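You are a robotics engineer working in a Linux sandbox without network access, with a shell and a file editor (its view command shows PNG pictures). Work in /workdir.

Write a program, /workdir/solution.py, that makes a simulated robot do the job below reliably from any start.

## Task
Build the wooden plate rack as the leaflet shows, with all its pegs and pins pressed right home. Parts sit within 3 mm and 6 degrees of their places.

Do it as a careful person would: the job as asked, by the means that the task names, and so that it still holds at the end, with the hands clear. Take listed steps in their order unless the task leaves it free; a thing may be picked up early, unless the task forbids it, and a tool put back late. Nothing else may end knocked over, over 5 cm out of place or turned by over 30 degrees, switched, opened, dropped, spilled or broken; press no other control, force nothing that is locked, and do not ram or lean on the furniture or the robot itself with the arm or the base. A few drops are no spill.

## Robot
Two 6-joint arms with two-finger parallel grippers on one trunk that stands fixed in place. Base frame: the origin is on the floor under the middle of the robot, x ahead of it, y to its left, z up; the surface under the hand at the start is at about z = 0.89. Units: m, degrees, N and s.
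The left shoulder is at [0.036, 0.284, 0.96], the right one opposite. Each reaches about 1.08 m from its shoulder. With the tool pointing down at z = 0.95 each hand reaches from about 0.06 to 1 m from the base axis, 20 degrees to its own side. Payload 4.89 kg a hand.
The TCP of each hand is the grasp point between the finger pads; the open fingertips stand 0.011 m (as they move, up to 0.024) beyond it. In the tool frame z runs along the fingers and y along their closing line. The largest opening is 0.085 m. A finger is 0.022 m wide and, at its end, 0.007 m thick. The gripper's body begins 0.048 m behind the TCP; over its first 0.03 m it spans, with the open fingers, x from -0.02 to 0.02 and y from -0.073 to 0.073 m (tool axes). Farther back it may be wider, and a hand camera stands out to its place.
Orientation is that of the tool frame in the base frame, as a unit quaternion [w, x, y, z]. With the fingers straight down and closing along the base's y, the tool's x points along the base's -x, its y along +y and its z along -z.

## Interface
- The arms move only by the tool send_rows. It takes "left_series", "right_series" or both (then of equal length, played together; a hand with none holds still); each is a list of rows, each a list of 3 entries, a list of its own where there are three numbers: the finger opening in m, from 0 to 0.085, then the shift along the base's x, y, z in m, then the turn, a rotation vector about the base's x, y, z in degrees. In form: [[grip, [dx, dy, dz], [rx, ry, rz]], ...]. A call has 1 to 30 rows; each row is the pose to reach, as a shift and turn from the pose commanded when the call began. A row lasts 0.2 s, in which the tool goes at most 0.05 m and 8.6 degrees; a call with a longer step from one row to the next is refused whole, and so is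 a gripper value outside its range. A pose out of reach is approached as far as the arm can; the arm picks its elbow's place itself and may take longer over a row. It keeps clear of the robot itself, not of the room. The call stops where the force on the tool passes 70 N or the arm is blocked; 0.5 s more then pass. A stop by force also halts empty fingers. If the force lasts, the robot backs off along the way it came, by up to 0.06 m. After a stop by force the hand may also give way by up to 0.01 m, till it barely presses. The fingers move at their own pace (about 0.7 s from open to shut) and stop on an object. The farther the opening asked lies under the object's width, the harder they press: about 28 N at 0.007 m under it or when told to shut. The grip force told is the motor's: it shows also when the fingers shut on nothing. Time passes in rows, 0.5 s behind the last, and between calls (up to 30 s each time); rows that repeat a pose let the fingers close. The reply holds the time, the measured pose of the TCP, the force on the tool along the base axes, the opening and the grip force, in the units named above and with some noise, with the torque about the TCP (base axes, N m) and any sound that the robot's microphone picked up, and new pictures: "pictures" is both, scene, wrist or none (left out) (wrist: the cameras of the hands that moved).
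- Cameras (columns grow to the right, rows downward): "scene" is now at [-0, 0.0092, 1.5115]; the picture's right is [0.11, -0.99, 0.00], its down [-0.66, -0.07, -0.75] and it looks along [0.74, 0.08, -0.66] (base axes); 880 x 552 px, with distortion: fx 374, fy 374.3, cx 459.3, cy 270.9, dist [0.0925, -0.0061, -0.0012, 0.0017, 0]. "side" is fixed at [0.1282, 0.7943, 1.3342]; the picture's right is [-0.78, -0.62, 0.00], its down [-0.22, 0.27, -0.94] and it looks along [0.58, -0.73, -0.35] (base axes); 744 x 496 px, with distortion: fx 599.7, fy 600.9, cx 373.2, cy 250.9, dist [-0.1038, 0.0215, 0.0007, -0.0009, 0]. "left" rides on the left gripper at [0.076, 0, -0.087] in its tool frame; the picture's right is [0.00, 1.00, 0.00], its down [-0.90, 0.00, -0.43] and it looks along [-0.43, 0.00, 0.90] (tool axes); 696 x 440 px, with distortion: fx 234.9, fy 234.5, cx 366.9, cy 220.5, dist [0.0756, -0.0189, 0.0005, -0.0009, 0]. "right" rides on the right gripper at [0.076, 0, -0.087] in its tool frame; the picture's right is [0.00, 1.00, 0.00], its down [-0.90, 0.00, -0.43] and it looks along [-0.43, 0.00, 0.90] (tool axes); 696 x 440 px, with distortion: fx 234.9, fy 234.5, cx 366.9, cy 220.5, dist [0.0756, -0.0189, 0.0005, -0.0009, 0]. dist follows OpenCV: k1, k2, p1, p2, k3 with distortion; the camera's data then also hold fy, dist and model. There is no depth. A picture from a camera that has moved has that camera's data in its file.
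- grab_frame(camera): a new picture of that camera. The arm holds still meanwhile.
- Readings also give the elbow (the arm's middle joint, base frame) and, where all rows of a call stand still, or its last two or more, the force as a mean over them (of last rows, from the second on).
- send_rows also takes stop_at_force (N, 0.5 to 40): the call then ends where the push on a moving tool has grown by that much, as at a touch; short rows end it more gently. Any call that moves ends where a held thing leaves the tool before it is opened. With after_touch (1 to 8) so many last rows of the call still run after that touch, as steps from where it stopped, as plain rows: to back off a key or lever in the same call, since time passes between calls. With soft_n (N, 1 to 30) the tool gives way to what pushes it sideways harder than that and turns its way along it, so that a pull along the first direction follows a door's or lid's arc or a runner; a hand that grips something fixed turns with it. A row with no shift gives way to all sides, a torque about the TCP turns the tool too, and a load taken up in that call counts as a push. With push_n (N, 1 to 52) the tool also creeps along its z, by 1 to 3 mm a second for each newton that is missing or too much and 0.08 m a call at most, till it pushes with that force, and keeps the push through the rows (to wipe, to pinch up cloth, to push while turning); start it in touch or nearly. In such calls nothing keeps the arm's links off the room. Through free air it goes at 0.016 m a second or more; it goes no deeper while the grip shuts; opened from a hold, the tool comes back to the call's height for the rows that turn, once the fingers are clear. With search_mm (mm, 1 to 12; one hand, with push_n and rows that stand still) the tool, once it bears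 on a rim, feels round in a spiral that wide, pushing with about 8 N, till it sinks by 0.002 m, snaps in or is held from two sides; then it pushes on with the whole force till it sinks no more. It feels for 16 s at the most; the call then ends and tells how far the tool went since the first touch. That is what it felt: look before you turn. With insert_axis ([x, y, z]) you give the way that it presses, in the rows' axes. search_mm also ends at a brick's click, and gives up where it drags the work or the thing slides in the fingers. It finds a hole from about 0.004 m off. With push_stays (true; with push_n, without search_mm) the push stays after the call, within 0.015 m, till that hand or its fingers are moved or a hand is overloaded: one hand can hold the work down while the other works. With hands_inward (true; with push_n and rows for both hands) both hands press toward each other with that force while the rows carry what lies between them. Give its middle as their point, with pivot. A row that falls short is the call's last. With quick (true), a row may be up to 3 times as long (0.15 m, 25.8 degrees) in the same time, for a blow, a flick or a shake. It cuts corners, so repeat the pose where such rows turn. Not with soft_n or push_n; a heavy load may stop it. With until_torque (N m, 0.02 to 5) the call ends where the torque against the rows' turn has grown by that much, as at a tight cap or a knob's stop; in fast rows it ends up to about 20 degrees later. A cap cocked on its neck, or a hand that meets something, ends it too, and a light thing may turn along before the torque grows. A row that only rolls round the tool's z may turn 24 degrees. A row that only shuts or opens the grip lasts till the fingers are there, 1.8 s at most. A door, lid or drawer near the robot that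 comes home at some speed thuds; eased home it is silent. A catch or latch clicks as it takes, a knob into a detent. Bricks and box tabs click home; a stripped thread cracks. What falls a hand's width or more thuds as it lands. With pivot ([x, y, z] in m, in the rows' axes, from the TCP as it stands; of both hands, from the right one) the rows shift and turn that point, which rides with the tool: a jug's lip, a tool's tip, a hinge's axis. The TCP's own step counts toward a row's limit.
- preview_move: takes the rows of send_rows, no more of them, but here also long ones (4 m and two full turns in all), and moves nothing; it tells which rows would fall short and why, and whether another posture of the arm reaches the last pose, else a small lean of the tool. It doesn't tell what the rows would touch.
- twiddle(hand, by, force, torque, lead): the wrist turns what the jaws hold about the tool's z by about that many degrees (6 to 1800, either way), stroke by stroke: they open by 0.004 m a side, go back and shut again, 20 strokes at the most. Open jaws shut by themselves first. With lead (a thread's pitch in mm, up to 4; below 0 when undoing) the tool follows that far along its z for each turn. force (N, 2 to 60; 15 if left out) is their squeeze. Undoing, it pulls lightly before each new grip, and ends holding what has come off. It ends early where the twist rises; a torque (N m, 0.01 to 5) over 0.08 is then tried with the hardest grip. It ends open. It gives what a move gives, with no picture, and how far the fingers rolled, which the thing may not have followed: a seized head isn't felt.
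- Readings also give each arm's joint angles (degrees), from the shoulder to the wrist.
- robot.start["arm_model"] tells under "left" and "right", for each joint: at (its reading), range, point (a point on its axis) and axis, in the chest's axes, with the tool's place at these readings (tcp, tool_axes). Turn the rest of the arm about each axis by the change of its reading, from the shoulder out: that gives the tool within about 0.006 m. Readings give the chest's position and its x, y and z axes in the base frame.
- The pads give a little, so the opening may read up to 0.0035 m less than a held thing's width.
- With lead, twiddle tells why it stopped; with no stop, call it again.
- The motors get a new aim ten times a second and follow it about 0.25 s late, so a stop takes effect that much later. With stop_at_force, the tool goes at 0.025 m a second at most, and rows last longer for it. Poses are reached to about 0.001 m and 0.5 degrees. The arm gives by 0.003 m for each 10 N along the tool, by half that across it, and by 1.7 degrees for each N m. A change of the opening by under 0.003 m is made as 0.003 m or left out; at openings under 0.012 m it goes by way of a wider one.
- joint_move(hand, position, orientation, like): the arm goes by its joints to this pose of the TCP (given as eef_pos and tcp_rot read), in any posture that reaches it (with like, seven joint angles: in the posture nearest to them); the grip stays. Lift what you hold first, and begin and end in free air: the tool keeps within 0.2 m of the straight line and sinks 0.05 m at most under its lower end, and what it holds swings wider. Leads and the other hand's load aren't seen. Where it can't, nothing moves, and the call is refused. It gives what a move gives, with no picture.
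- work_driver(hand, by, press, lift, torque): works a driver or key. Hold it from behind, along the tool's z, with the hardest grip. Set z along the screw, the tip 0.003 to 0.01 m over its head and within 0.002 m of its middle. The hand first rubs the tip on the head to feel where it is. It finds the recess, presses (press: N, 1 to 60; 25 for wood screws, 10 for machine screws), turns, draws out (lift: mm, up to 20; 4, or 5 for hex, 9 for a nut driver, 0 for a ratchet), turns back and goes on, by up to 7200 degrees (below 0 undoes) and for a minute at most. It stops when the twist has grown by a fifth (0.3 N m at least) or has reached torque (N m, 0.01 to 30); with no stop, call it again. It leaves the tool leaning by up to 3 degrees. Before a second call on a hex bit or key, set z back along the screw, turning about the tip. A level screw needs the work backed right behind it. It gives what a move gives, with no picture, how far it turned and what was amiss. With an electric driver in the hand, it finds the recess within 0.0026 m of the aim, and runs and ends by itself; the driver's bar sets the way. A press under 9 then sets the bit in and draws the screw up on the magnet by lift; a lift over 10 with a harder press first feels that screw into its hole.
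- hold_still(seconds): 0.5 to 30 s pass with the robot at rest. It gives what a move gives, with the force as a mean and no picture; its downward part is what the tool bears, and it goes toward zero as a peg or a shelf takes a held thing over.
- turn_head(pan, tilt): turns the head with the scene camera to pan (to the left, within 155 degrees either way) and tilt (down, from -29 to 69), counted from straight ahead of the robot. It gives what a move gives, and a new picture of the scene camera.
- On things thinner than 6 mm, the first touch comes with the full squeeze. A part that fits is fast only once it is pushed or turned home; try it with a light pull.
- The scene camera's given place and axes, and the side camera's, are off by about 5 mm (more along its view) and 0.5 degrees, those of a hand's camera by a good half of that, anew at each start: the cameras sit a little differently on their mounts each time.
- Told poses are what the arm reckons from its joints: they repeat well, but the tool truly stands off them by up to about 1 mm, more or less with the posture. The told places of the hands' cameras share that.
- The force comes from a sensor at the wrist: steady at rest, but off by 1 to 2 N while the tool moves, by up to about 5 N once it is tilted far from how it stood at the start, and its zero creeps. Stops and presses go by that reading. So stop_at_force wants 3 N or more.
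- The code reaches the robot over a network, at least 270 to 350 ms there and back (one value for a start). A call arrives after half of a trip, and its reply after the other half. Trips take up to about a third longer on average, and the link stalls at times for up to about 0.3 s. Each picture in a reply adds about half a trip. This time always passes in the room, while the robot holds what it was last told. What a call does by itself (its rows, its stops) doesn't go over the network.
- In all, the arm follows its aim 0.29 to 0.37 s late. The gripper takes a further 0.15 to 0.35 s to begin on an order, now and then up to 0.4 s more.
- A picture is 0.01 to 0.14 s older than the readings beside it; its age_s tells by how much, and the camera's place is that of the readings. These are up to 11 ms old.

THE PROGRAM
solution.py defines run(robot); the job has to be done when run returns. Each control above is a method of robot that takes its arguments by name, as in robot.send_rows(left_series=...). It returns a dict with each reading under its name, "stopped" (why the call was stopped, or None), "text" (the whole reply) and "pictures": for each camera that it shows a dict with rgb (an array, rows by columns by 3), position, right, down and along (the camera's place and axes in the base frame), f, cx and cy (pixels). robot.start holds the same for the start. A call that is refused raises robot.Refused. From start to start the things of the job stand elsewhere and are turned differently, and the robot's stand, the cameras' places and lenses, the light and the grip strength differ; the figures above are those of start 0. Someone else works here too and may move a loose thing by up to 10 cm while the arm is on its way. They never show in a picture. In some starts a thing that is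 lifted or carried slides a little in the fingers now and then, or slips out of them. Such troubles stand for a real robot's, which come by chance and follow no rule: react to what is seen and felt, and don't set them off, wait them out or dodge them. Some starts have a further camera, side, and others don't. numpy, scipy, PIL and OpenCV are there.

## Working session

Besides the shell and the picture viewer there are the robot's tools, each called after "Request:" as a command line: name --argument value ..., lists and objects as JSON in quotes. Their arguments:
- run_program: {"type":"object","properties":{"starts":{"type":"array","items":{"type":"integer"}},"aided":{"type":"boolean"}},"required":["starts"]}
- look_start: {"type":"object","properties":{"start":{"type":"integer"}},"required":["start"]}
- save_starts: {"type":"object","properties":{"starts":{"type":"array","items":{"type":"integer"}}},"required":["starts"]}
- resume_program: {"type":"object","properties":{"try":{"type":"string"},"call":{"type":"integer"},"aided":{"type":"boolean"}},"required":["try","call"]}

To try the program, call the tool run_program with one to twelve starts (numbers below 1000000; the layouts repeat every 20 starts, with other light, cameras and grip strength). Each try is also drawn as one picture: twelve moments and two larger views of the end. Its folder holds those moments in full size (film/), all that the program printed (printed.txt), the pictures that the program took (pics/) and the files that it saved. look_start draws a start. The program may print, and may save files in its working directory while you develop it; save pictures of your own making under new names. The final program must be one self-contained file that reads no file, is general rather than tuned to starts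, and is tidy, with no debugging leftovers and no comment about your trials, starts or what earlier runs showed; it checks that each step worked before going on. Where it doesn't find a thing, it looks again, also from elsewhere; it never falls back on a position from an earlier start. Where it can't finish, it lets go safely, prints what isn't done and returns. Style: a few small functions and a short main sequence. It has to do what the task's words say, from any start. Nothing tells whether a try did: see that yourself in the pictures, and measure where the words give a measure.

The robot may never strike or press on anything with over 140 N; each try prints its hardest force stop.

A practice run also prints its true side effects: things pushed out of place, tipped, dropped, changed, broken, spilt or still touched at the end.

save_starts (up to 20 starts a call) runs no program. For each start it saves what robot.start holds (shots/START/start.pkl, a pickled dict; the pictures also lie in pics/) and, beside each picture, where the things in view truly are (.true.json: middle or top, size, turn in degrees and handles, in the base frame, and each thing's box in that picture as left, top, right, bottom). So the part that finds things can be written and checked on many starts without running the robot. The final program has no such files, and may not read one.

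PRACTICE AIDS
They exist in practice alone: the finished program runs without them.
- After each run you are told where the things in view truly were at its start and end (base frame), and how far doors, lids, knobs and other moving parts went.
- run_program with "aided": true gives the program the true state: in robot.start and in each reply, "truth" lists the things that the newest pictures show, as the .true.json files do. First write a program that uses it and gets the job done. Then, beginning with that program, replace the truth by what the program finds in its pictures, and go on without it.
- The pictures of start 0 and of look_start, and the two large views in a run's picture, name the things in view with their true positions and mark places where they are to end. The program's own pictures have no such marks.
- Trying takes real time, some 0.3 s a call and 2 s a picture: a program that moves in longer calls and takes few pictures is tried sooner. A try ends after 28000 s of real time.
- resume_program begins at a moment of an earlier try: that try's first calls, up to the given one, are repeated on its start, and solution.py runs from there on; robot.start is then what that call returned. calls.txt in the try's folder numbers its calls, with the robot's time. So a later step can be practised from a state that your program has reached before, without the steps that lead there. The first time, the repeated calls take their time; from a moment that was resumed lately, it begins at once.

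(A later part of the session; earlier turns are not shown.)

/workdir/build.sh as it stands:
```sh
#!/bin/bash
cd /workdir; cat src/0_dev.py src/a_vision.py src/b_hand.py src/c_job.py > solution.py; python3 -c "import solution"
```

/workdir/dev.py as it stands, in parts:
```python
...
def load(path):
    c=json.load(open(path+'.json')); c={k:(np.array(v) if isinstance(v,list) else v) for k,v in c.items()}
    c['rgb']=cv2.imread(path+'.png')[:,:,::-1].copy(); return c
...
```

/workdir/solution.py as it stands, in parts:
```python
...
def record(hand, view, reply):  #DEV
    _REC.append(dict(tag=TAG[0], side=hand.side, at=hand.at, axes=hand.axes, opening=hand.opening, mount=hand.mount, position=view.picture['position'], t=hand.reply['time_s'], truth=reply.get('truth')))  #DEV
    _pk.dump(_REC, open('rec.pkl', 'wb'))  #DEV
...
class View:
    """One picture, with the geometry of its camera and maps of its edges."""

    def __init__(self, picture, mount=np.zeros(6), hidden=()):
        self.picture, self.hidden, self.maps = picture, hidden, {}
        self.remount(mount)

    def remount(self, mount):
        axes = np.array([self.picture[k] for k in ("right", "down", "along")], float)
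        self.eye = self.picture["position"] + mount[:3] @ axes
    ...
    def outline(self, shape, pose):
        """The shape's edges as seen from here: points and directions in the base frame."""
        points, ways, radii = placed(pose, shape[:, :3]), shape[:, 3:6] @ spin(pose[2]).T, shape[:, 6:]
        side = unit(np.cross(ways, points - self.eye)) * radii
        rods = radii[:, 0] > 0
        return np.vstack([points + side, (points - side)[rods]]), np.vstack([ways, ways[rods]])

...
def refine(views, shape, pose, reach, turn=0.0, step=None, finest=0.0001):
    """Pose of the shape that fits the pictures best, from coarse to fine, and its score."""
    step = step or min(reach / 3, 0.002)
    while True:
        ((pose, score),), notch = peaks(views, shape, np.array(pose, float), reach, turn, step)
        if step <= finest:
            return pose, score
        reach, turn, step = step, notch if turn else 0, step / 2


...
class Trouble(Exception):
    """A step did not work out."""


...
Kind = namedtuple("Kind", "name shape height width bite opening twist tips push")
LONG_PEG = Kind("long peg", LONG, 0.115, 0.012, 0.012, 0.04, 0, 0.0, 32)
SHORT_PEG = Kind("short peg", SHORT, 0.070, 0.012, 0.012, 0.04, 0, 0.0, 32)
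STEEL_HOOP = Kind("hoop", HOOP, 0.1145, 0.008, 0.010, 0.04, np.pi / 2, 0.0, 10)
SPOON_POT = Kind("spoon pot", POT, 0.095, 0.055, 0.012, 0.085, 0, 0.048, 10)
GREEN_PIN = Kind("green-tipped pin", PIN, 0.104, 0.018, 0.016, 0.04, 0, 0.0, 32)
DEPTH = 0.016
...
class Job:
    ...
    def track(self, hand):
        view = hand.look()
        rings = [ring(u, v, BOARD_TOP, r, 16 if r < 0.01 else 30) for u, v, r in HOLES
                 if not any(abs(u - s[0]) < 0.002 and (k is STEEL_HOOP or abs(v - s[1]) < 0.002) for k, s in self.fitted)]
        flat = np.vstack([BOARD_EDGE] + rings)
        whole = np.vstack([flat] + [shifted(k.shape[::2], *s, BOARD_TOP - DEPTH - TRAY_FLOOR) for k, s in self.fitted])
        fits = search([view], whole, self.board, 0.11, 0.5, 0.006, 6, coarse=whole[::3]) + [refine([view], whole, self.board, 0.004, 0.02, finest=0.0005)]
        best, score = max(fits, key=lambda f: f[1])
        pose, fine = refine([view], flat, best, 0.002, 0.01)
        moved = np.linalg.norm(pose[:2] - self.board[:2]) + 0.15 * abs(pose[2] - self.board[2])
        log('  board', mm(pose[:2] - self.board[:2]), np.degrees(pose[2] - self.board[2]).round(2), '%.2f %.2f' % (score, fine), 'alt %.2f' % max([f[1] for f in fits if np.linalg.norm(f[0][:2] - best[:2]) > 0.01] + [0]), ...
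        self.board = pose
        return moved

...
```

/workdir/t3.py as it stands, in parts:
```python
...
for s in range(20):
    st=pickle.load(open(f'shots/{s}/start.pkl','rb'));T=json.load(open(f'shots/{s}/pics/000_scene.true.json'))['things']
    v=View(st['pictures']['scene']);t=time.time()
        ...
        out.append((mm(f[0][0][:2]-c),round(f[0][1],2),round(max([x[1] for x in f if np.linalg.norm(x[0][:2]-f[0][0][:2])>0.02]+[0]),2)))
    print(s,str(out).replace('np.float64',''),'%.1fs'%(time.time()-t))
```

View /workdir/runs/007_start6/film.png

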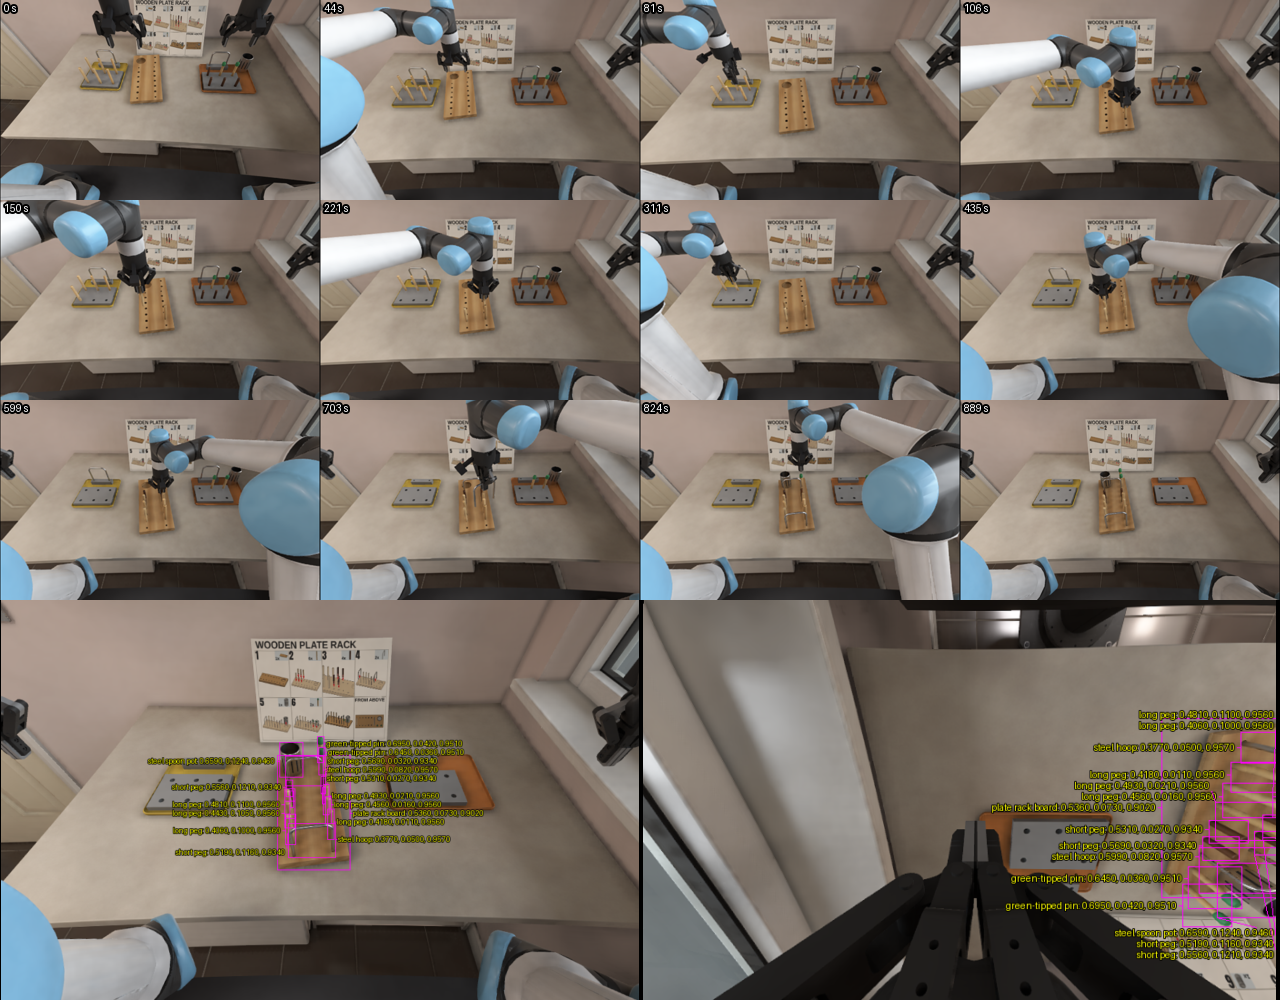

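```bash
cd /workdir && mkdir -p old && cp -r src old/src_v2 && cat > src/0_dev.py <<'E'
import pickle as _pk  #DEV
_REC = []  #DEV
TAG = ['']  #DEV
def log(*a): print(*a, file=open('log.txt', 'a'), flush=True)  #DEV
def mm(v): return (np.asarray(v) * 1e3).round(1).tolist()  #DEV
def record(hand, view, reply):  #DEV
    _REC.append(dict(tag=TAG[0], side=hand.side, at=hand.at, axes=hand.axes, opening=hand.opening, mount=hand.mount, position=view.picture['position'], t=hand.time, truth=reply.get('truth')))  #DEV
    _pk.dump(_REC, open('rec.pkl', 'wb'))  #DEV
E
cat > src/a_vision.py <<'E'
"""Builds the wooden plate rack in the leaflet's order: long pegs, short pegs, hoops, pot, pins.

Things are found by fitting their known outlines to the edges in the pictures. Each part is gripped
at its top, its lower end is gauged by touch and sight, and it is pushed into its hole and checked.
Lengths are in m, angles in radians; a pose is (x, y, turn) in the base frame.
"""
from collections import namedtuple

import cv2
import numpy as np
from scipy.ndimage import maximum_filter
from scipy.optimize import least_squares
from scipy.spatial.transform import Rotation

UP = np.array([0.0, 0.0, 1.0])
TABLE = 0.890
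TRAY_FLOOR, BLOCK_TOP, BOARD_TOP = TABLE + 0.004, TABLE + 0.018, TABLE + 0.025
DEPTH = 0.016                                  # of every hole in the board
CLEAR = BOARD_TOP - DEPTH + 0.115 + 0.018      # just above the tallest part
CAMERA_PLACE = np.array([0.076, 0.0, -0.087])  # of a hand's camera, in tool axes
PARK = {"left": (0.40, 0.50, 1.2), "right": (0.38, -0.42, 1.2)}


class Trouble(Exception):
    """A step did not work out."""


# ---------------------------------------------------------------- outlines
# A shape has one row for each bit of edge: place, direction, radius.
# A radius above zero marks the axis of a round rod, whose two outlines depend on the viewer.

def spin(angle):
    c, s = np.cos(angle), np.sin(angle)
    return np.array([[c, -s, 0], [s, c, 0], [0, 0, 1]])


def unit(v):
    return v / np.maximum(np.linalg.norm(v, axis=-1, keepdims=True), 1e-9)


def placed(pose, points):
    """Points of a thing that stands at the pose, in the base frame."""
    return np.asarray(points, float) @ spin(pose[2]).T + [pose[0], pose[1], 0]


def apart(a, b):
    """How far two poses differ, counting a turn by what it does 0.15 m out."""
    return np.linalg.norm(a[:2] - b[:2]) + 0.15 * abs(a[2] - b[2])


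def bar(a, b, radius=0.0, spacing=0.004):
    a, b = np.array(a, float), np.array(b, float)
    n = max(2, round(np.linalg.norm(b - a) / spacing))
    along = (np.arange(n)[:, None] + 0.5) / n
    return np.c_[a + along * (b - a), np.tile(unit(b - a), (n, 1)), np.full(n, radius)]


def ring(x, y, z, radius, n=16):
    c, s = np.cos(np.arange(n) * 2 * np.pi / n), np.sin(np.arange(n) * 2 * np.pi / n)
    return np.c_[x + radius * c, y + radius * s, np.full(n, z), -s, c, np.zeros((n, 2))]


def rectangle(length, width, z, spacing=0.012):
    corners = [(a * length / 2, b * width / 2, z) for a, b in ((1, 1), (-1, 1), (-1, -1), (1, -1))]
    return np.vstack([bar(corners[i - 1], corners[i], 0, spacing) for i in range(4)])


def shifted(shape, x, y, z=0.0):
    return shape + [x, y, z, 0, 0, 0, 0]


def peg_shape(length, cap=0.0):
    parts = [bar((0, 0, 0.024), (0, 0, length - cap - 0.003), 0.006), ring(0, 0, length, 0.0055, 8)]
    if cap:
        parts.append(bar((0, 0, length - cap + 0.004), (0, 0, length - 0.005), 0.009, 0.003))
    return np.vstack(parts)


def hoop_shape():
    legs = [bar((0, y, 0.026), (0, y, 0.092), 0.004) for y in (-0.045, 0.045)]
    return np.vstack(legs + [bar((0, -0.026, 0.111), (0, 0.026, 0.111), 0.004)])


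def pot_shape():
    return np.vstack([bar((0, 0, 0.021), (0, 0, 0.09), 0.028), ring(0, 0, 0.095, 0.0265, 40)])


# ---------------------------------------------------------------- the kit
# width: across the fingers; bite: how far below its top it is gripped; radius: of its lower end;
# leg: how far that end is off its middle; press: the force that drives it home, 0 for a loose fit.
Kind = namedtuple("Kind", "name shape height width bite radius leg press")
LONG_PEG = Kind("long peg", peg_shape(0.115), 0.115, 0.012, 0.012, 0.006, 0, 32)
SHORT_PEG = Kind("short peg", peg_shape(0.07), 0.07, 0.012, 0.012, 0.006, 0, 32)
HOOP = Kind("hoop", hoop_shape(), 0.1145, 0.008, 0.010, 0.004, 0.045, 0)
POT = Kind("spoon pot", pot_shape(), 0.095, 0.055, 0.012, 0.028, 0, 0)
PIN = Kind("green-tipped pin", peg_shape(0.104, 0.022), 0.104, 0.018, 0.016, 0.006, 0, 32)

# side: the tray that holds the part, and so the hand for it; spot: on that tray; seat: on the board.
Part = namedtuple("Part", "kind side spot seat")
GRID = [(x, y) for x in (-0.0385, 0.0385) for y in (0.066, 0, -0.066)]
ROWS = [(u, v) for u in (-0.125, -0.087, -0.049, -0.011, 0.027) for v in (-0.045, 0.045)]
RECESS = (0.129, 0.034)
HOOP_SPOT = {"left": (0.114, 0), "right": (0.114, 0.0047)}
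TRAY = {"left": (0.036, 0, 0.219, 0.204), "right": (0.036, -0.03, 0.219, 0.264)}  # middle and size


def leaflet(hoop_rows=(0.064, -0.162)):
    """All parts in the order of the leaflet; the left hoop goes into the first of the hoop rows."""
    return ([Part(LONG_PEG, "left", spot, seat) for spot, seat in zip(GRID, ROWS)]
            + [Part(SHORT_PEG, "right", spot, seat) for spot, seat in zip(GRID, ROWS[6:])]
            + [Part(HOOP, side, spot, (u, 0)) for (side, spot), u in zip(HOOP_SPOT.items(), hoop_rows)]
            + [Part(POT, "right", (0.1015, -0.13), RECESS)]
            + [Part(PIN, "right", spot, (u, -0.052)) for spot, u in zip(GRID[4:], (0.103, 0.153))])


def holes(parts):
    """Place and radius of the holes in the board that take these parts."""
    return [(p.seat[0], p.seat[1] + v, p.kind.radius + 0.0005 * (p.kind is POT))
            for p in parts for v in {-p.kind.leg, p.kind.leg}]


def board_shape(empty, fitted=()):
    """The board with the holes of the parts still to come, and with those that stand in it."""
    return np.vstack([rectangle(0.36, 0.16, BOARD_TOP)]
                     + [ring(u, v, BOARD_TOP, r, 16 if r < 0.01 else 30) for u, v, r in holes(empty)]
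                     + [shifted(p.kind.shape[::2], *p.seat, BOARD_TOP - DEPTH) for p in fitted])


def tray_shape(side, parts):
    """A tray with its two blocks and with those of the parts that stand in them."""
    x, y, length, width = TRAY[side]
    standing = {p.spot: p.kind for p in parts if p.side == side and p.kind is not POT}
    return np.vstack([shifted(rectangle(length, width, TABLE + 0.012, 0.03), x, y),
                      shifted(rectangle(0.125, 0.19, BLOCK_TOP), 0.0012, 0),
                      shifted(rectangle(0.028, 0.1205, BOARD_TOP, 0.008), *HOOP_SPOT[side])]
                     + [shifted(kind.shape[::2], *spot, TRAY_FLOOR) for spot, kind in standing.items()]
                     + [ring(*spot, BLOCK_TOP, 0.0063) for spot in GRID if spot not in standing])


def foot_shape(kind, z):
    """The lower end of a held part as its hand's camera sees it, looking along x.

    The crosswise bits past the end count against a fit where the sides run on.
    """
    x, r = -kind.leg, kind.radius
    arc = ring(x, 0, z + 0.001, r, 80)
    beyond = [bar((x, y - 0.0003, z - d), (x, y + 0.0003, z - d)) for y in (-r, r) for d in (0.008, 0.011, 0.014)]
    return np.vstack([bar((x, 0, z + 0.002), (x, 0, z + 0.025), r, 0.002), arc[arc[:, 0] < x - 0.3 * r], *beyond])


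# ---------------------------------------------------------------- seeing

class View:
    """One picture, with the geometry of its camera and maps of its edges."""

    def __init__(self, picture, mount=np.zeros(6), hidden=()):
        self.picture, self.hidden, self.maps = picture, hidden, {}
        self.remount(mount)

    def remount(self, mount):
        """Corrects the told camera by a shift and a turn in its own axes."""
        axes = np.array([self.picture[k] for k in ("right", "down", "along")], float)
        self.eye = self.picture["position"] + mount[:3] @ axes
        self.axes = Rotation.from_rotvec(mount[3:6]).as_matrix() @ axes

    def pixels(self, points):
        p = self.picture
        k1, k2, p1, p2, k3 = (float(k) for k in p["dist"])
        q = (points - self.eye.astype(points.dtype)) @ self.axes.T.astype(points.dtype)
        depth = np.maximum(q[..., 2], 0.01)
        x, y = q[..., 0] / depth, q[..., 1] / depth
        r2 = np.minimum(x * x + y * y, 4.0)
        radial = 1 + r2 * (k1 + r2 * (k2 + r2 * k3))
        u = x * radial + 2 * p1 * x * y + p2 * (r2 + 2 * x * x)
        v = y * radial + 2 * p2 * x * y + p1 * (r2 + 2 * y * y)
        return u * float(p["f"]) + float(p["cx"]), v * float(p["fy"]) + float(p["cy"])

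    def sharp_edges(self):
        """Edge strength times the cosine and sine of twice the edge's angle, at double resolution."""
        rgb = cv2.resize(self.picture["rgb"].astype(np.float32), None, fx=2, fy=2, interpolation=cv2.INTER_CUBIC)
        level = cv2.blur(rgb.mean(axis=2), (25, 25)) + 25
        mix = np.float32([[0.33, 0.33, 0.33], [1.0, 0, -1.0], [-0.5, 1.0, -0.5]])
        colour = cv2.GaussianBlur(rgb @ mix.T, (0, 0), 1.2)
        gx, gy = (cv2.Sobel(colour, cv2.CV_32F, *d, scale=0.25) / level[..., None] for d in ((1, 0), (0, 1)))
        xx, yy, xy = (gx * gx).sum(2), (gy * gy).sum(2), (gx * gy).sum(2)
        size = np.sqrt(xx + yy) + 1e-6
        gain = 1 / size / (size + 0.15)
        for corners in self.hidden:
            cv2.fillConvexPoly(gain, cv2.convexHull(np.int32(2 * np.column_stack(self.pixels(corners)))), 0)
        return np.dstack([(yy - xx) * gain, -2 * xy * gain])

    def edges(self, blur):
        if blur not in self.maps:
            self.maps[blur] = cv2.GaussianBlur(self.edges(0), (0, 0), 2 * blur) if blur else self.sharp_edges()
        return self.maps[blur]

    def outline(self, shape, pose):
        """The shape's edges as seen from here: points and directions in the base frame."""
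        points, ways, radii = placed(pose, shape[:, :3]), shape[:, 3:6] @ spin(pose[2]).T, shape[:, 6:]
        side, rods = unit(np.cross(ways, points - self.eye)) * radii, radii[:, 0] > 0
        return np.vstack([points + side, (points - side)[rods]]), np.vstack([ways, ways[rods]])

    def support(self, points, ways, blur):
        """From -1 to 1: how well the picture shows an edge running this way at each point."""
        points, ways = points.astype(np.float32), ways.astype(np.float32)
        u, v = self.pixels(points)
        du, dv = np.subtract(self.pixels(points + 0.001 * ways), (u, v))
        found = cv2.remap(self.edges(blur), 2 * u + 0.5, 2 * v + 0.5, cv2.INTER_LINEAR)
        return (found[..., 0] * (du * du - dv * dv) + found[..., 1] * 2 * du * dv) / (du * du + dv * dv + 1e-9)


def peaks(views, shape, pose, reach, turn, step, count=1):
    """The best (pose, score) pairs on a grid round the pose, and the grid's step in turn."""
    xs, ys = (np.arange(-np.ceil(r / step), np.ceil(r / step) + 1) * step for r in np.broadcast_to(reach, 2))
    notch = step / np.linalg.norm(shape[:, :2], axis=1).mean() if turn else 1
    turns = np.arange(-np.ceil(turn / notch), np.ceil(turn / notch) + 1) * notch
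    shifts = np.stack(np.meshgrid(xs, ys, [0], indexing="ij"), -1).reshape(-1, 1, 3)
    table = np.zeros((len(turns), len(shifts)))
    for view in views:
        distance = np.linalg.norm(view.eye - placed(pose, shape[:, :3].mean(0)))
        blur = round(step * view.picture["f"] / distance) / 2
        for i, angle in enumerate(turns):
            points, ways = view.outline(shape, pose + [0, 0, angle])
            for j in range(0, len(shifts), 2000):
                table[i, j:j + 2000] += view.support(points + shifts[j:j + 2000], ways, blur).mean(1)
    table = table.reshape(len(turns), len(xs), len(ys)) / len(views)
    tops = np.argwhere(table == maximum_filter(table, 5))
    tops = tops[np.argsort(-table[tuple(tops.T)])[:count]]
    return [(pose + [xs[j], ys[k], turns[i]], table[i, j, k]) for i, j, k in tops], notch * (turn > 0)


def refine(views, shape, pose, reach, turn, step, finest=0.0001):
    """The pose near this one where the shape fits the pictures best, from coarse to fine, and its score."""
    while True:
        ((pose, score),), turn = peaks(views, shape, np.array(pose, float), reach, turn, step)
        if step <= finest:
            return pose, score
        reach, step = step, step / 2


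def search(views, shape, pose, reach, turn, step=0.006, count=8):
    """Like refine, over a wide area: follows up several candidates and the pose itself."""
    found, notch = peaks(views, shape[::2], np.array(pose, float), reach, turn, step, count)
    fits = [refine(views, shape, p, step, notch, step / 2, 0.0005) for p, _ in found + [(pose, 0)]]
    return max(fits, key=lambda fit: fit[1])


def hole_sightings(view, board):
    """Rows of a hole's place on the board and the pixel where the picture shows its middle."""
    board, _ = refine([view], board_shape(leaflet()), board, 0.016, 0.06, 0.004, 0.001)
    found = []
    for u, v, radius in holes(leaflet()):
        pose, score = refine([view], ring(0, 0, BOARD_TOP, radius, 24), placed(board, [u, v, 0]), 0.006, 0, 0.002)
        if score > 0.35 and radius < 0.01:
            found.append([u, v, BOARD_TOP, *view.pixels(pose + BOARD_TOP * UP)])
    return np.reshape(found, (-1, 5))


def fit_mount(views, board):
    """How a hand's camera truly sits on its mount, the board's pose, and the error left in pixels."""
    def errors(x):
        for view in views:
            view.remount(x[:6])
        gaps = [np.column_stack(v.pixels(placed(x[6:], s[:, :3]))) - s[:, 3:] for v, s in zip(views, seen)]
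        return np.r_[np.vstack(gaps).ravel(), x[:3] * 50, x[3:6] * 30]

    x = np.r_[np.zeros(6), board]
    for _ in range(2):
        seen = [hole_sightings(view, x[6:]) for view in views]
        if min(len(s) for s in seen) < 6:
            return x[:6], x[6:], np.inf
        x = least_squares(errors, x, loss="soft_l1", f_scale=0.3, x_scale=0.001).x
        left = errors(x)[:-6]
    log('calib', [len(s) for s in seen], mm(x[:3]), np.degrees(x[3:6]).round(2), mm(x[6:8]), np.degrees(x[8]).round(2), np.percentile(abs(left), [50, 90]).round(2))  #DEV
    return x[:6], x[6:], np.percentile(abs(left), 90)
E
cat > src/b_hand.py <<'E'


# ---------------------------------------------------------------- moving

def pointing_down(yaw, tilt=(0, 0, 0)):
    """Tool axes with the fingers down and the camera on the near side at yaw 0, then tilted in the base frame."""
    return (Rotation.from_rotvec(tilt) * Rotation.from_euler("ZY", [yaw, np.pi])).as_matrix()


def facing(yaw, near=0.0):
    """Of a yaw and its opposite, the one closer to near."""
    return yaw + np.pi * round((near - yaw) / np.pi)


def fingertip(opening):
    """How far the fingertips stand beyond the TCP."""
    return 0.0232 - 0.0122 * (opening / 0.085) ** 2.4


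def gripper_hulls(opening):
    """Convex pieces that cover the gripper, in tool axes."""
    pad, tip = opening / 2 - 0.0005, fingertip(opening) + 0.002
    finger = [(0.012, pad, tip), (0.012, pad + 0.009, tip), (0.012, pad, tip - 0.04), (0.014, pad + 0.016, tip - 0.03)]
    links = [(0.018, pad + 0.002, tip - 0.045), (0.014, pad + 0.03, tip - 0.045), (0.021, 0.006, -0.075), (0.021, 0.075, -0.075)]
    palm = [(x, y, z) for y in (-0.035, 0.035) for x, z in ((-0.02, -0.06), (0.021, -0.06), (0.038, -0.078), (0, -0.08))]
    sides = [[(a * x, b * y, z) for x, y, z in piece for a in (-1, 1)] for piece in (finger, links) for b in (-1, 1)]
    return np.array(sides + [palm])


class Hand:
    def __init__(self, robot, side):
        self.robot, self.side, self.grip = robot, side, 0.085
        self.mount, self.slack = np.zeros(6), np.zeros(3)
        self.shoulder = np.add(robot.start["arm_model"][side]["point"][0], robot.start["chest position"])
        self.note(robot.start)

    def note(self, reply):
        self.stopped, self.opening = reply["stopped"], reply[self.side + "_gripper_width"]
        self.at, self.force = reply[self.side + "_eef_pos"] + self.slack, reply[self.side + "_ft_force"]
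        self.axes = Rotation.from_quat(np.roll(reply[self.side + "_tcp_rot"], -1)).as_matrix()
        self.yaw = np.arctan2(-self.axes[0, 1], self.axes[1, 1])
        self.time = reply['time_s']  #DEV
        if (self.stopped and 'as was asked' not in self.stopped and 'it sank' not in self.stopped) or 'heard' in reply['text']: log('   note', self.side, (self.stopped or '')[:160] * ('as was asked' not in (self.stopped or '')), [l for l in reply['text'].split('\n') if l.startswith(('heard', 'the '))], mm(self.at), self.opening, reply['time_s'])  #DEV

    def look(self):
        """A view from the hand's camera. The camera is rigid on the gripper, so its place also fixes the tool's."""
        reply = self.robot.grab_frame(camera=self.side)
        picture = reply["pictures"][self.side]
        at = picture["position"] - self.axes @ CAMERA_PLACE
        self.at, self.slack = at, self.slack + at - self.at
        view = View(picture, self.mount, gripper_hulls(self.opening) @ self.axes.T + at)
        record(self, view, reply)  #DEV
        return view

    def holds(self, kind):
        return abs(self.opening - kind.width) < 0.004

    def room(self, place):
        """How much farther out than this place the hand could go, pointing down."""
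        rise = place[2] + 0.242 - self.shoulder[2]
        return np.hypot(np.sqrt(0.817 ** 2 - rise ** 2) + 0.1, 0.138) - np.linalg.norm((place - self.shoulder)[:2])

    def within_reach(self, place):
        place = np.array(place, float)
        return place + min(0, self.room(place) - 0.012) * unit((place - self.shoulder) * [1, 1, 0])

    def send(self, rows, **options):
        """Plays rows of (shift, turn) from the present pose, in as many calls as they need."""
        for i in range(0, len(rows), 30):
            shift, turn = rows[i - 1] if i else (0, np.eye(3))
            series = [[self.grip, (s - shift).tolist(), Rotation.from_matrix(t @ turn.T).as_rotvec(degrees=True).tolist()]
                      for s, t in rows[i:i + 30]]
            self.note(self.robot.send_rows(**{self.side + "_series": series}, **options))
            if self.stopped:
                return

    def move(self, *places, yaw=None, tilt=(0, 0, 0), grip=None, step=0.04, rest=1, **options):
        """Goes through the places in straight lines; with a yaw, it turns on the longest level leg."""
        self.grip = self.grip if grip is None else grip
        path = np.array([self.at, *(places or [self.at])], float) - self.at
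        legs = np.diff(path, axis=0)
        level = np.argmax(np.linalg.norm(legs[:, :2], axis=1) + 0.001 * path[1:, 2])
        turn, lean = 0, np.zeros(3)
        if yaw is not None:
            turn = yaw - self.yaw
            lean = Rotation.from_matrix(spin(-turn) @ pointing_down(yaw, tilt) @ self.axes.T).as_rotvec()
        rows = []
        for i, leg in enumerate(legs):
            n = np.ceil(max(0.1, np.linalg.norm(leg) / step, (i == level) * (abs(turn) + np.linalg.norm(lean)) / 0.14))
            for share in np.arange(1, n + 1) / n:
                done = np.clip(i + share - level, 0, 1)
                rows.append((path[i] + share * leg, spin(done * turn) @ Rotation.from_rotvec(done * lean).as_matrix()))
        self.send(rows + rows[-1:] * rest, **options)

    def travel(self, place, height=1.07, **options):
        """Up to the height, across, and down to the place or as near as it reaches."""
        height = max(height, place[2])
        corners = [[*self.at[:2], max(height, self.at[2])], [*place[:2], height], place]
        self.move(*map(self.within_reach, corners), **options)

    def feel(self, place, force, step=0.003):
        """Goes slowly toward the place; tells whether it met that force on the way."""
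        self.move(place, step=step, stop_at_force=force)
        return bool(self.stopped)

    def unload(self):
        """Takes back the give of the arm after a push."""
        self.move(self.at + self.force[2] / 2100 * UP)
E
cat > src/c_job.py <<'E'


# ---------------------------------------------------------------- the job

class Lost(Trouble):
    """The part is not in the fingers, or not where it should be."""


class Job:
    def __init__(self, robot):
        self.robot = robot
        self.hands = {side: Hand(robot, side) for side in PARK}
        self.todo, self.fitted, self.trays = leaflet(), [], {}

    def park(self, but=None):
        for hand in self.hands.values():
            if hand is not but and np.linalg.norm(hand.at - PARK[hand.side]) > 0.02:
                hand.travel(PARK[hand.side], 1.14, yaw=0)

    def survey(self):
        """Finds the board and the trays roughly with the head's camera."""
        self.park()
        for pan, tilt in ((0, 47), (-12, 55), (12, 40)):
            scene = [View(self.robot.turn_head(pan=pan, tilt=tilt)["pictures"]["scene"])]
            self.board, score = search(scene, board_shape(self.todo, self.fitted), (0.6, 0.03, 0), 0.3, np.pi, 0.008, 20)
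            scores = [score]
            for side, y in (("left", 0.38), ("right", -0.3)):
                self.trays[side], score = search(scene, tray_shape(side, self.todo), (0.6, y, 0), 0.25, 0.6, 0.007)
                scores.append(score)
            log('survey', np.round(scores, 2))  #DEV
            if min(scores) > 0.2:
                return
        raise Trouble("the board or a tray is not to be seen")

    def calibrate(self, hand):
        """Finds how the hand's camera sits on its mount from four views of the board's holes."""
        TAG[0] = 'calib'  #DEV
        self.park(but=hand)
        for _ in range(3):
            views = []
            for yaw, z in ((-1.3, 1.08), (0, 1.055), (1.3, 1.08), (0, 1.11)):
                hand.travel([*self.board[:2], z], 1.055, yaw=yaw)
                views.append(hand.look())
            self.board, _ = search(views[-1:], board_shape(self.todo), self.board, 0.11, np.pi)
            hand.mount, board, error = fit_mount(views, self.board)
            if error < 0.6:
                self.board = board
                return
            self.survey()
        raise Trouble("the board's holes are not to be seen")

    def track_board(self, view):
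        """Finds the board anew; tells whether it is where it was thought to be."""
        before = self.board
        rough, score = search([view], board_shape(self.todo, self.fitted), before, 0.11, 0.5)
        self.board, fine = refine([view], board_shape(self.todo), rough, 0.002, 0.01, 0.0007)
        log('  board', mm(self.board[:2] - before[:2]), np.degrees(self.board[2] - before[2]).round(2), '%.2f %.2f' % (score, fine), 'MOVED' if apart(self.board, before) > 0.005 else '')  #DEV
        return apart(self.board, before) < 0.005

    def shortfall(self, board):
        """By how much the worst seat would lie beyond its hand's easy reach with the board at this pose."""
        return max(0.012 - self.hands[p.side].room(placed(board, [*p.seat, CLEAR + p.kind.height - p.kind.bite]))
                   for p in self.todo)

    def tray_gap(self, board):
        rim, gaps = placed(board, rectangle(0.36, 0.16, 0)[:, :3]), []
        for side, tray in self.trays.items():
            on_tray = ((rim - [*tray[:2], 0]) @ spin(tray[2]))[:, :2]
            gaps.append((abs(on_tray - TRAY[side][:2]) - np.array(TRAY[side][2:]) / 2).max(axis=1).min())
        return min(gaps)

    def board_shift(self):
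        """The shortest slide that brings all seats well within reach and keeps the board off the trays."""
        gap = min(0.03, self.tray_gap(self.board)) - 0.002
        shifts = [np.array([x, y, 0]) for x in np.arange(0, -0.25, -0.005) for y in np.arange(-0.15, 0.15, 0.005)]
        for shift in sorted(shifts, key=np.linalg.norm):
            if self.shortfall(self.board + shift) < -0.005 and all(
                    self.tray_gap(self.board + share * shift) > gap for share in (0.25, 0.5, 0.75, 1)):
                return shift
        raise Trouble("there is no room for the board within reach")

    def draw_board(self):
        """Where a seat is out of reach, slides the board nearer by the wall beside its recess."""
        wall = [RECESS[0], 0.0702, BOARD_TOP - 0.011 + fingertip(0.025)]
        for _ in range(5):
            if self.shortfall(self.board) < 0.004:
                return
            TAG[0] = 'drag'  #DEV
            hand = max(self.hands.values(), key=lambda h: h.room(placed(self.board, wall)))
            self.park(but=hand)
            hand.travel(placed(self.board, wall) + 0.14 * UP, yaw=facing(self.board[2]), grip=0.032)
            if not self.track_board(hand.look()):
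                continue
            shift = self.board_shift()
            hand.move(placed(self.board, wall) + 0.03 * UP, yaw=facing(self.board[2]), step=0.02)
            if not hand.feel(placed(self.board, wall), 6):
                hand.move(grip=0.0)
                log('drag', hand.side, mm(shift), 'w', hand.opening)  #DEV
                if hand.opening > 0.012:
                    hand.move(hand.at + shift, step=0.008)
                    self.board = self.board + shift
                hand.move(grip=0.032)
            hand.travel([*self.board[:2], 1.1], yaw=0)
            self.track_board(hand.look())
        raise Trouble("the board stays out of reach")

    def find_standing(self, hand, part):
        """Looks from above the part's spot until its tray stays put; gives the place of its foot and the yaw to grip it."""
        kind, shape = part.kind, tray_shape(part.side, self.todo)
        for _ in range(4):
            before = self.trays[part.side]
            hand.travel(placed(before, [*part.spot, 1.08]), yaw=before[2] + np.pi / 2 * (kind is HOOP), grip=0.06)
            TAG[0] = 'pick ' + kind.name  #DEV
            view = [hand.look()]
            rough, _ = search(view, shape, before, 0.11, 0.5)
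            tray, score = refine(view, shape, rough, 0.002, 0.01, 0.0007)
            self.trays[part.side] = tray
            pose = np.array([*placed(tray, [*part.spot, 0])[:2], tray[2]])
            standing = shifted(kind.shape, 0, 0, TRAY_FLOOR)
            found, seen = refine(view, standing, pose, 0.012 if kind is POT else 0.001, 0, 0.001)
            log(kind.name, 'tray', mm(tray[:2] - before[:2]), np.degrees(tray[2] - before[2]).round(1), '%.2f' % score, 'part', mm(found[:2] - pose[:2]), '%.2f' % seen, 'slack', mm(hand.slack))  #DEV
            if apart(tray, before) < 0.01:
                return np.array([*(found if kind is POT else pose)[:2], TRAY_FLOOR]), tray[2] + np.pi / 2 * (kind is HOOP)
        raise Trouble("the tray is not to be found")

    def pick(self, hand, part):
        """Grips the part at its top and lifts it out; gives the place of its lower end in tool axes."""
        kind = part.kind
        foot, yaw = self.find_standing(hand, part)
        hand.move(foot + (kind.height + 0.03) * UP, yaw=yaw, grip=min(0.085, kind.width + 0.03))
        if not hand.feel(foot + (kind.height - kind.bite) * UP, 6, 0.005):
            hand.move(grip=0.0)
        if not hand.holds(kind):
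            hand.move(grip=0.04)
            raise Lost(kind.name)
        tip = (foot - hand.at) @ hand.axes * [1, 0, 1]
        hand.move(hand.at + 0.025 * UP, step=0.007, rest=0)
        return tip

    def carry(self, hand, part, tip):
        """Brings the part over a bare place beside its seat and finds the board from there."""
        u, v = part.seat
        beside = (u + 0.018, v, CLEAR) if part.kind is HOOP else (u, v - 0.02 * np.sign(v), CLEAR)
        for _ in range(4):
            yaw = facing(self.board[2] + np.pi / 2 * (part.kind is HOOP))
            hand.travel(placed(self.board, beside) + tip[2] * UP, yaw=yaw)
            if not hand.holds(part.kind):
                raise Lost(part.kind.name)
            TAG[0] = 'over ' + part.kind.name  #DEV
            if self.track_board(hand.look()):
                return placed(self.board, beside)
        raise Trouble("the board is not to be found")

    def gauge(self, hand, kind, tip, place):
        """Touches the board with the part's lower end and looks at it; gives its place in tool axes, or None."""
        touch = np.array([*place[:2], BOARD_TOP]) - hand.axes @ tip
        if hand.feel(touch + 0.01 * UP, 5, 0.005):
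            hand.move(hand.at + 0.004 * UP)
        touched = hand.feel(touch - 0.015 * UP, 4, 0.002)
        log('  touch', touched, mm(hand.at[2] - touch[2]), hand.force)  #DEV
        if not touched or hand.at[2] > touch[2] + 0.03:
            return None
        tip = tip + (BOARD_TOP - (hand.at + hand.axes @ tip)[2]) * UP @ hand.axes
        hand.move(hand.at + 0.01 * UP)
        TAG[0] = 'gauge ' + kind.name  #DEV
        view = hand.look()
        end = hand.at + hand.axes @ tip
        pose, score = refine([view], foot_shape(kind, end[2]), (*end[:2], hand.yaw), 0.005, 0, 0.0005)
        board, fine = refine([view], board_shape(self.todo), self.board, 0.002, 0.01, 0.0007)  #DEV
        tip = ([*pose[:2], end[2]] - hand.at) @ hand.axes
        log('  tip', mm(tip), '%.2f' % score, 'low board', mm((placed(board, [*self.todo[0].seat, 0]) - placed(self.board, [*self.todo[0].seat, 0])) @ hand.axes)[:2], '%.2f' % fine, 'slack', mm(hand.slack))  #DEV
        return tip

    def insert(self, hand, part, tip):
        """Pushes the held part into its hole and lets go; tells whether it went in."""
        yaw = facing(self.board[2] + np.pi / 2 * (part.kind is HOOP), hand.yaw)
        lean = -np.arctan2(tip[0], tip[2]) * (abs(tip[0]) > 0.003)
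        tilt = lean * pointing_down(yaw)[:, 1]
        mouth = placed(self.board, [*part.seat, BOARD_TOP])
        hand.move(mouth - pointing_down(yaw, tilt) @ tip + 0.008 * UP, yaw=yaw, tilt=tilt, step=0.006)
        mouth = mouth - hand.axes @ tip
        hand.move(mouth + 0.004 * UP)
        hand.feel(mouth - (DEPTH + 0.004) * UP, 9)
        log('  in', mm(mouth[2] - hand.at[2]), 'xy', mm(hand.at[:2] - mouth[:2]), hand.force)  #DEV
        if hand.at[2] > mouth[2] - 0.004:
            hand.move(rest=2, push_n=12, search_mm=2)
            log('  SEARCH', mm(mouth[2] - hand.at[2]), 'xy', mm(hand.at[:2] - mouth[:2]), hand.force)  #DEV
        if hand.at[2] < mouth[2] - 0.004:
            hand.feel([*hand.at[:2], mouth[2] - DEPTH - 0.009], 15)
        depth = mouth[2] - hand.at[2]
        log('  pushed', mm(depth), hand.force)  #DEV
        hand.unload()
        if not 0.01 < depth < DEPTH + 0.005:
            return False
        hand.move(grip=min(0.085, part.kind.width + 0.016))
        return True

    def press(self, hand, part):
        """Presses on the part's top with the fingertips, and makes sure by its height that it is home."""
        kind, tips = part.kind, 0.048 * (part.kind is POT)
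        home = placed(self.board, [*part.seat, BOARD_TOP - DEPTH + kind.height + fingertip(tips)])
        hand.move([*hand.at[:2], home[2] + 0.022])
        hand.move(home + 0.02 * UP, grip=tips, rest=4)
        if not hand.feel(home - 0.008 * UP, 4, 0.004):
            raise Lost(kind.name)
        touch = hand.at[2] - home[2]  #DEV
        for force in (kind.press, kind.press + 15):
            if force:
                hand.move(rest=8, push_n=force)
            proud = hand.at[2] - home[2]
            log('  press', mm(touch), mm(proud), hand.force)  #DEV
            if proud < 0.002:
                hand.move(home + 0.03 * UP, step=0.01)
                return
        raise Trouble(f"a {kind.name} stands {proud * 1000:.0f} mm proud")

    def fit(self, part):
        hand = self.hands[part.side]
        self.park(but=hand)
        tip = self.pick(hand, part)
        for _ in range(5):
            place = self.carry(hand, part, tip)
            gauged = self.gauge(hand, part.kind, tip, place)
            if gauged is not None:
                tip = gauged
                if self.insert(hand, part, tip):
                    return self.press(hand, part)
            log('  RETRY')  #DEV
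        raise Trouble(f"a {part.kind.name} does not go into its hole")


def run(robot):
    job = Job(robot)
    try:
        job.survey()
        for side in ("right", "left"):
            job.calibrate(job.hands[side])
        right = job.hands["right"]
        job.todo = leaflet(sorted((-0.162, 0.064), key=lambda u: right.room(placed(job.board, [u, 0, 1.1]))))
        while job.todo:
            job.draw_board()
            job.fit(job.todo[0])
            job.fitted.append(job.todo.pop(0))
        print("DONE")
    except Trouble as trouble:
        print("TROUBLE", repr(trouble))
        robot.hold_still(seconds=3)  #DEV
        robot.grab_frame(camera='scene')  #DEV
        for hand in job.hands.values(): hand.look()  #DEV
    job.park()
E
./build.sh && python3 - <<'E'
import pickle,json,time,numpy as np
from solution import *
for s in range(20):
    st=pickle.load(open(f'shots/{s}/start.pkl','rb'));T=json.load(open(f'shots/{s}/pics/000_scene.true.json'))['things']
    v=[View(st['pictures']['scene'])];t=time.time()
    p,sc=search(v,board_shape(leaflet()),(0.6,0.03,0),0.3,np.pi,0.008,20)
    b=[t for t in T if 'board' in t['name']][0]
    out=[(mm(p[:2]-b['centre'][:2]),round((np.degrees(p[2])-b['yaw']+180)%360-180),round(sc,2))]
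    for side,y,names in (("left",0.38,('long peg',)),("right",-0.3,('short peg','green-tipped pin'))):
        p,sc=search(v,tray_shape(side,leaflet()),(0.6,y,0),0.25,0.6,0.007)
        c=np.mean([t['centre'][:2] for t in T if t['name'] in names],0)
        out.append((mm(p[:2]-c),round(sc,2)))
    print(s,str(out).replace('np.float64',''),'%.1fs'%(time.time()-t))
E
```

```text
0 [([-11.5, -3.5], 0, (0.51)), ([-18.7, -11.7], (0.32)), ([-9.9, -0.7], (0.41))] 7.1s
1 [([-2.5, -3.5], 0, (0.6)), ([-3.0, -3.8], (0.38)), ([-2.5, -2.9], (0.49))] 7.0s
2 [([-11.0, 2.5], 0, (0.43)), ([-9.4, -3.2], (0.34)), ([-15.0, 7.6], (0.36))] 6.9s
3 [([-2.0, -5.5], 0, (0.59)), ([-6.0, -5.3], (0.37)), ([1.2, -7.4], (0.42))] 6.9s
4 [([-58.0, 9.5], 1, (0.29)), ([-32.7, -8.0], (0.29)), ([-22.3, 11.7], (0.34))] 6.9s
5 [([4.5, -7.5], 0, (0.57)), ([8.5, -3.7], (0.35)), ([1.9, -10.9], (0.46))] 6.6s
6 [([-9.5, -4.0], 0, (0.54)), ([-12.4, -7.5], (0.33)), ([-6.1, -1.0], (0.42))] 6.7s
7 [([3.0, -0.5], -1, (0.59)), ([2.2, -1.5], (0.38)), ([1.0, -1.4], (0.45))] 6.6s
8 [([1.0, 3.0], 0, (0.52)), ([0.8, 1.8], (0.33)), ([-0.9, 3.9], (0.4))] 6.7s
9 [([-4.5, 4.0], -1, (0.56)), ([-0.2, 3.1], (0.38)), ([-10.8, 7.4], (0.44))] 6.9s
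10 [([-5.0, 3.0], 0, (0.52)), ([-4.7, 1.6], (0.37)), ([-6.2, 6.7], (0.4))] 6.7s
11 [([0.0, -2.0], 0, (0.57)), ([0.1, -3.7], (0.35)), ([-2.3, 0.6], (0.47))] 6.8s
12 [([6.0, -3.0], 0, (0.64)), ([2.3, -4.4], (0.41)), ([8.4, -3.9], (0.48))] 6.6s
13 [([4.5, 6.0], 0, (0.54)), ([5.8, 5.1], (0.34)), ([3.9, 7.3], (0.41))] 6.3s
14 [([0.5, 0.5], 1, (0.57)), ([-0.3, -2.8], (0.36)), ([-0.8, 3.5], (0.42))] 6.0s
15 [([11.0, -4.5], 0, (0.52)), ([11.5, -2.2], (0.31)), ([10.5, -8.1], (0.43))] 6.4s
16 [([13.5, 11.0], 0, (0.37)), ([14.4, 17.0], (0.31)), ([13.4, 6.3], (0.4))] 6.5s
17 [([0.5, -7.0], 0, (0.56)), ([2.8, -5.8], (0.35)), ([-2.9, -10.7], (0.44))] 6.3s
18 [([-2.5, 5.5], 0, (0.49)), ([2.2, 3.6], (0.34)), ([-5.7, 9.5], (0.43))] 6.3s
19 [([0.5, 4.5], -1, (0.54)), ([1.5, 3.9], (0.36)), ([-3.1, 6.0], (0.43))] 5.9s
```

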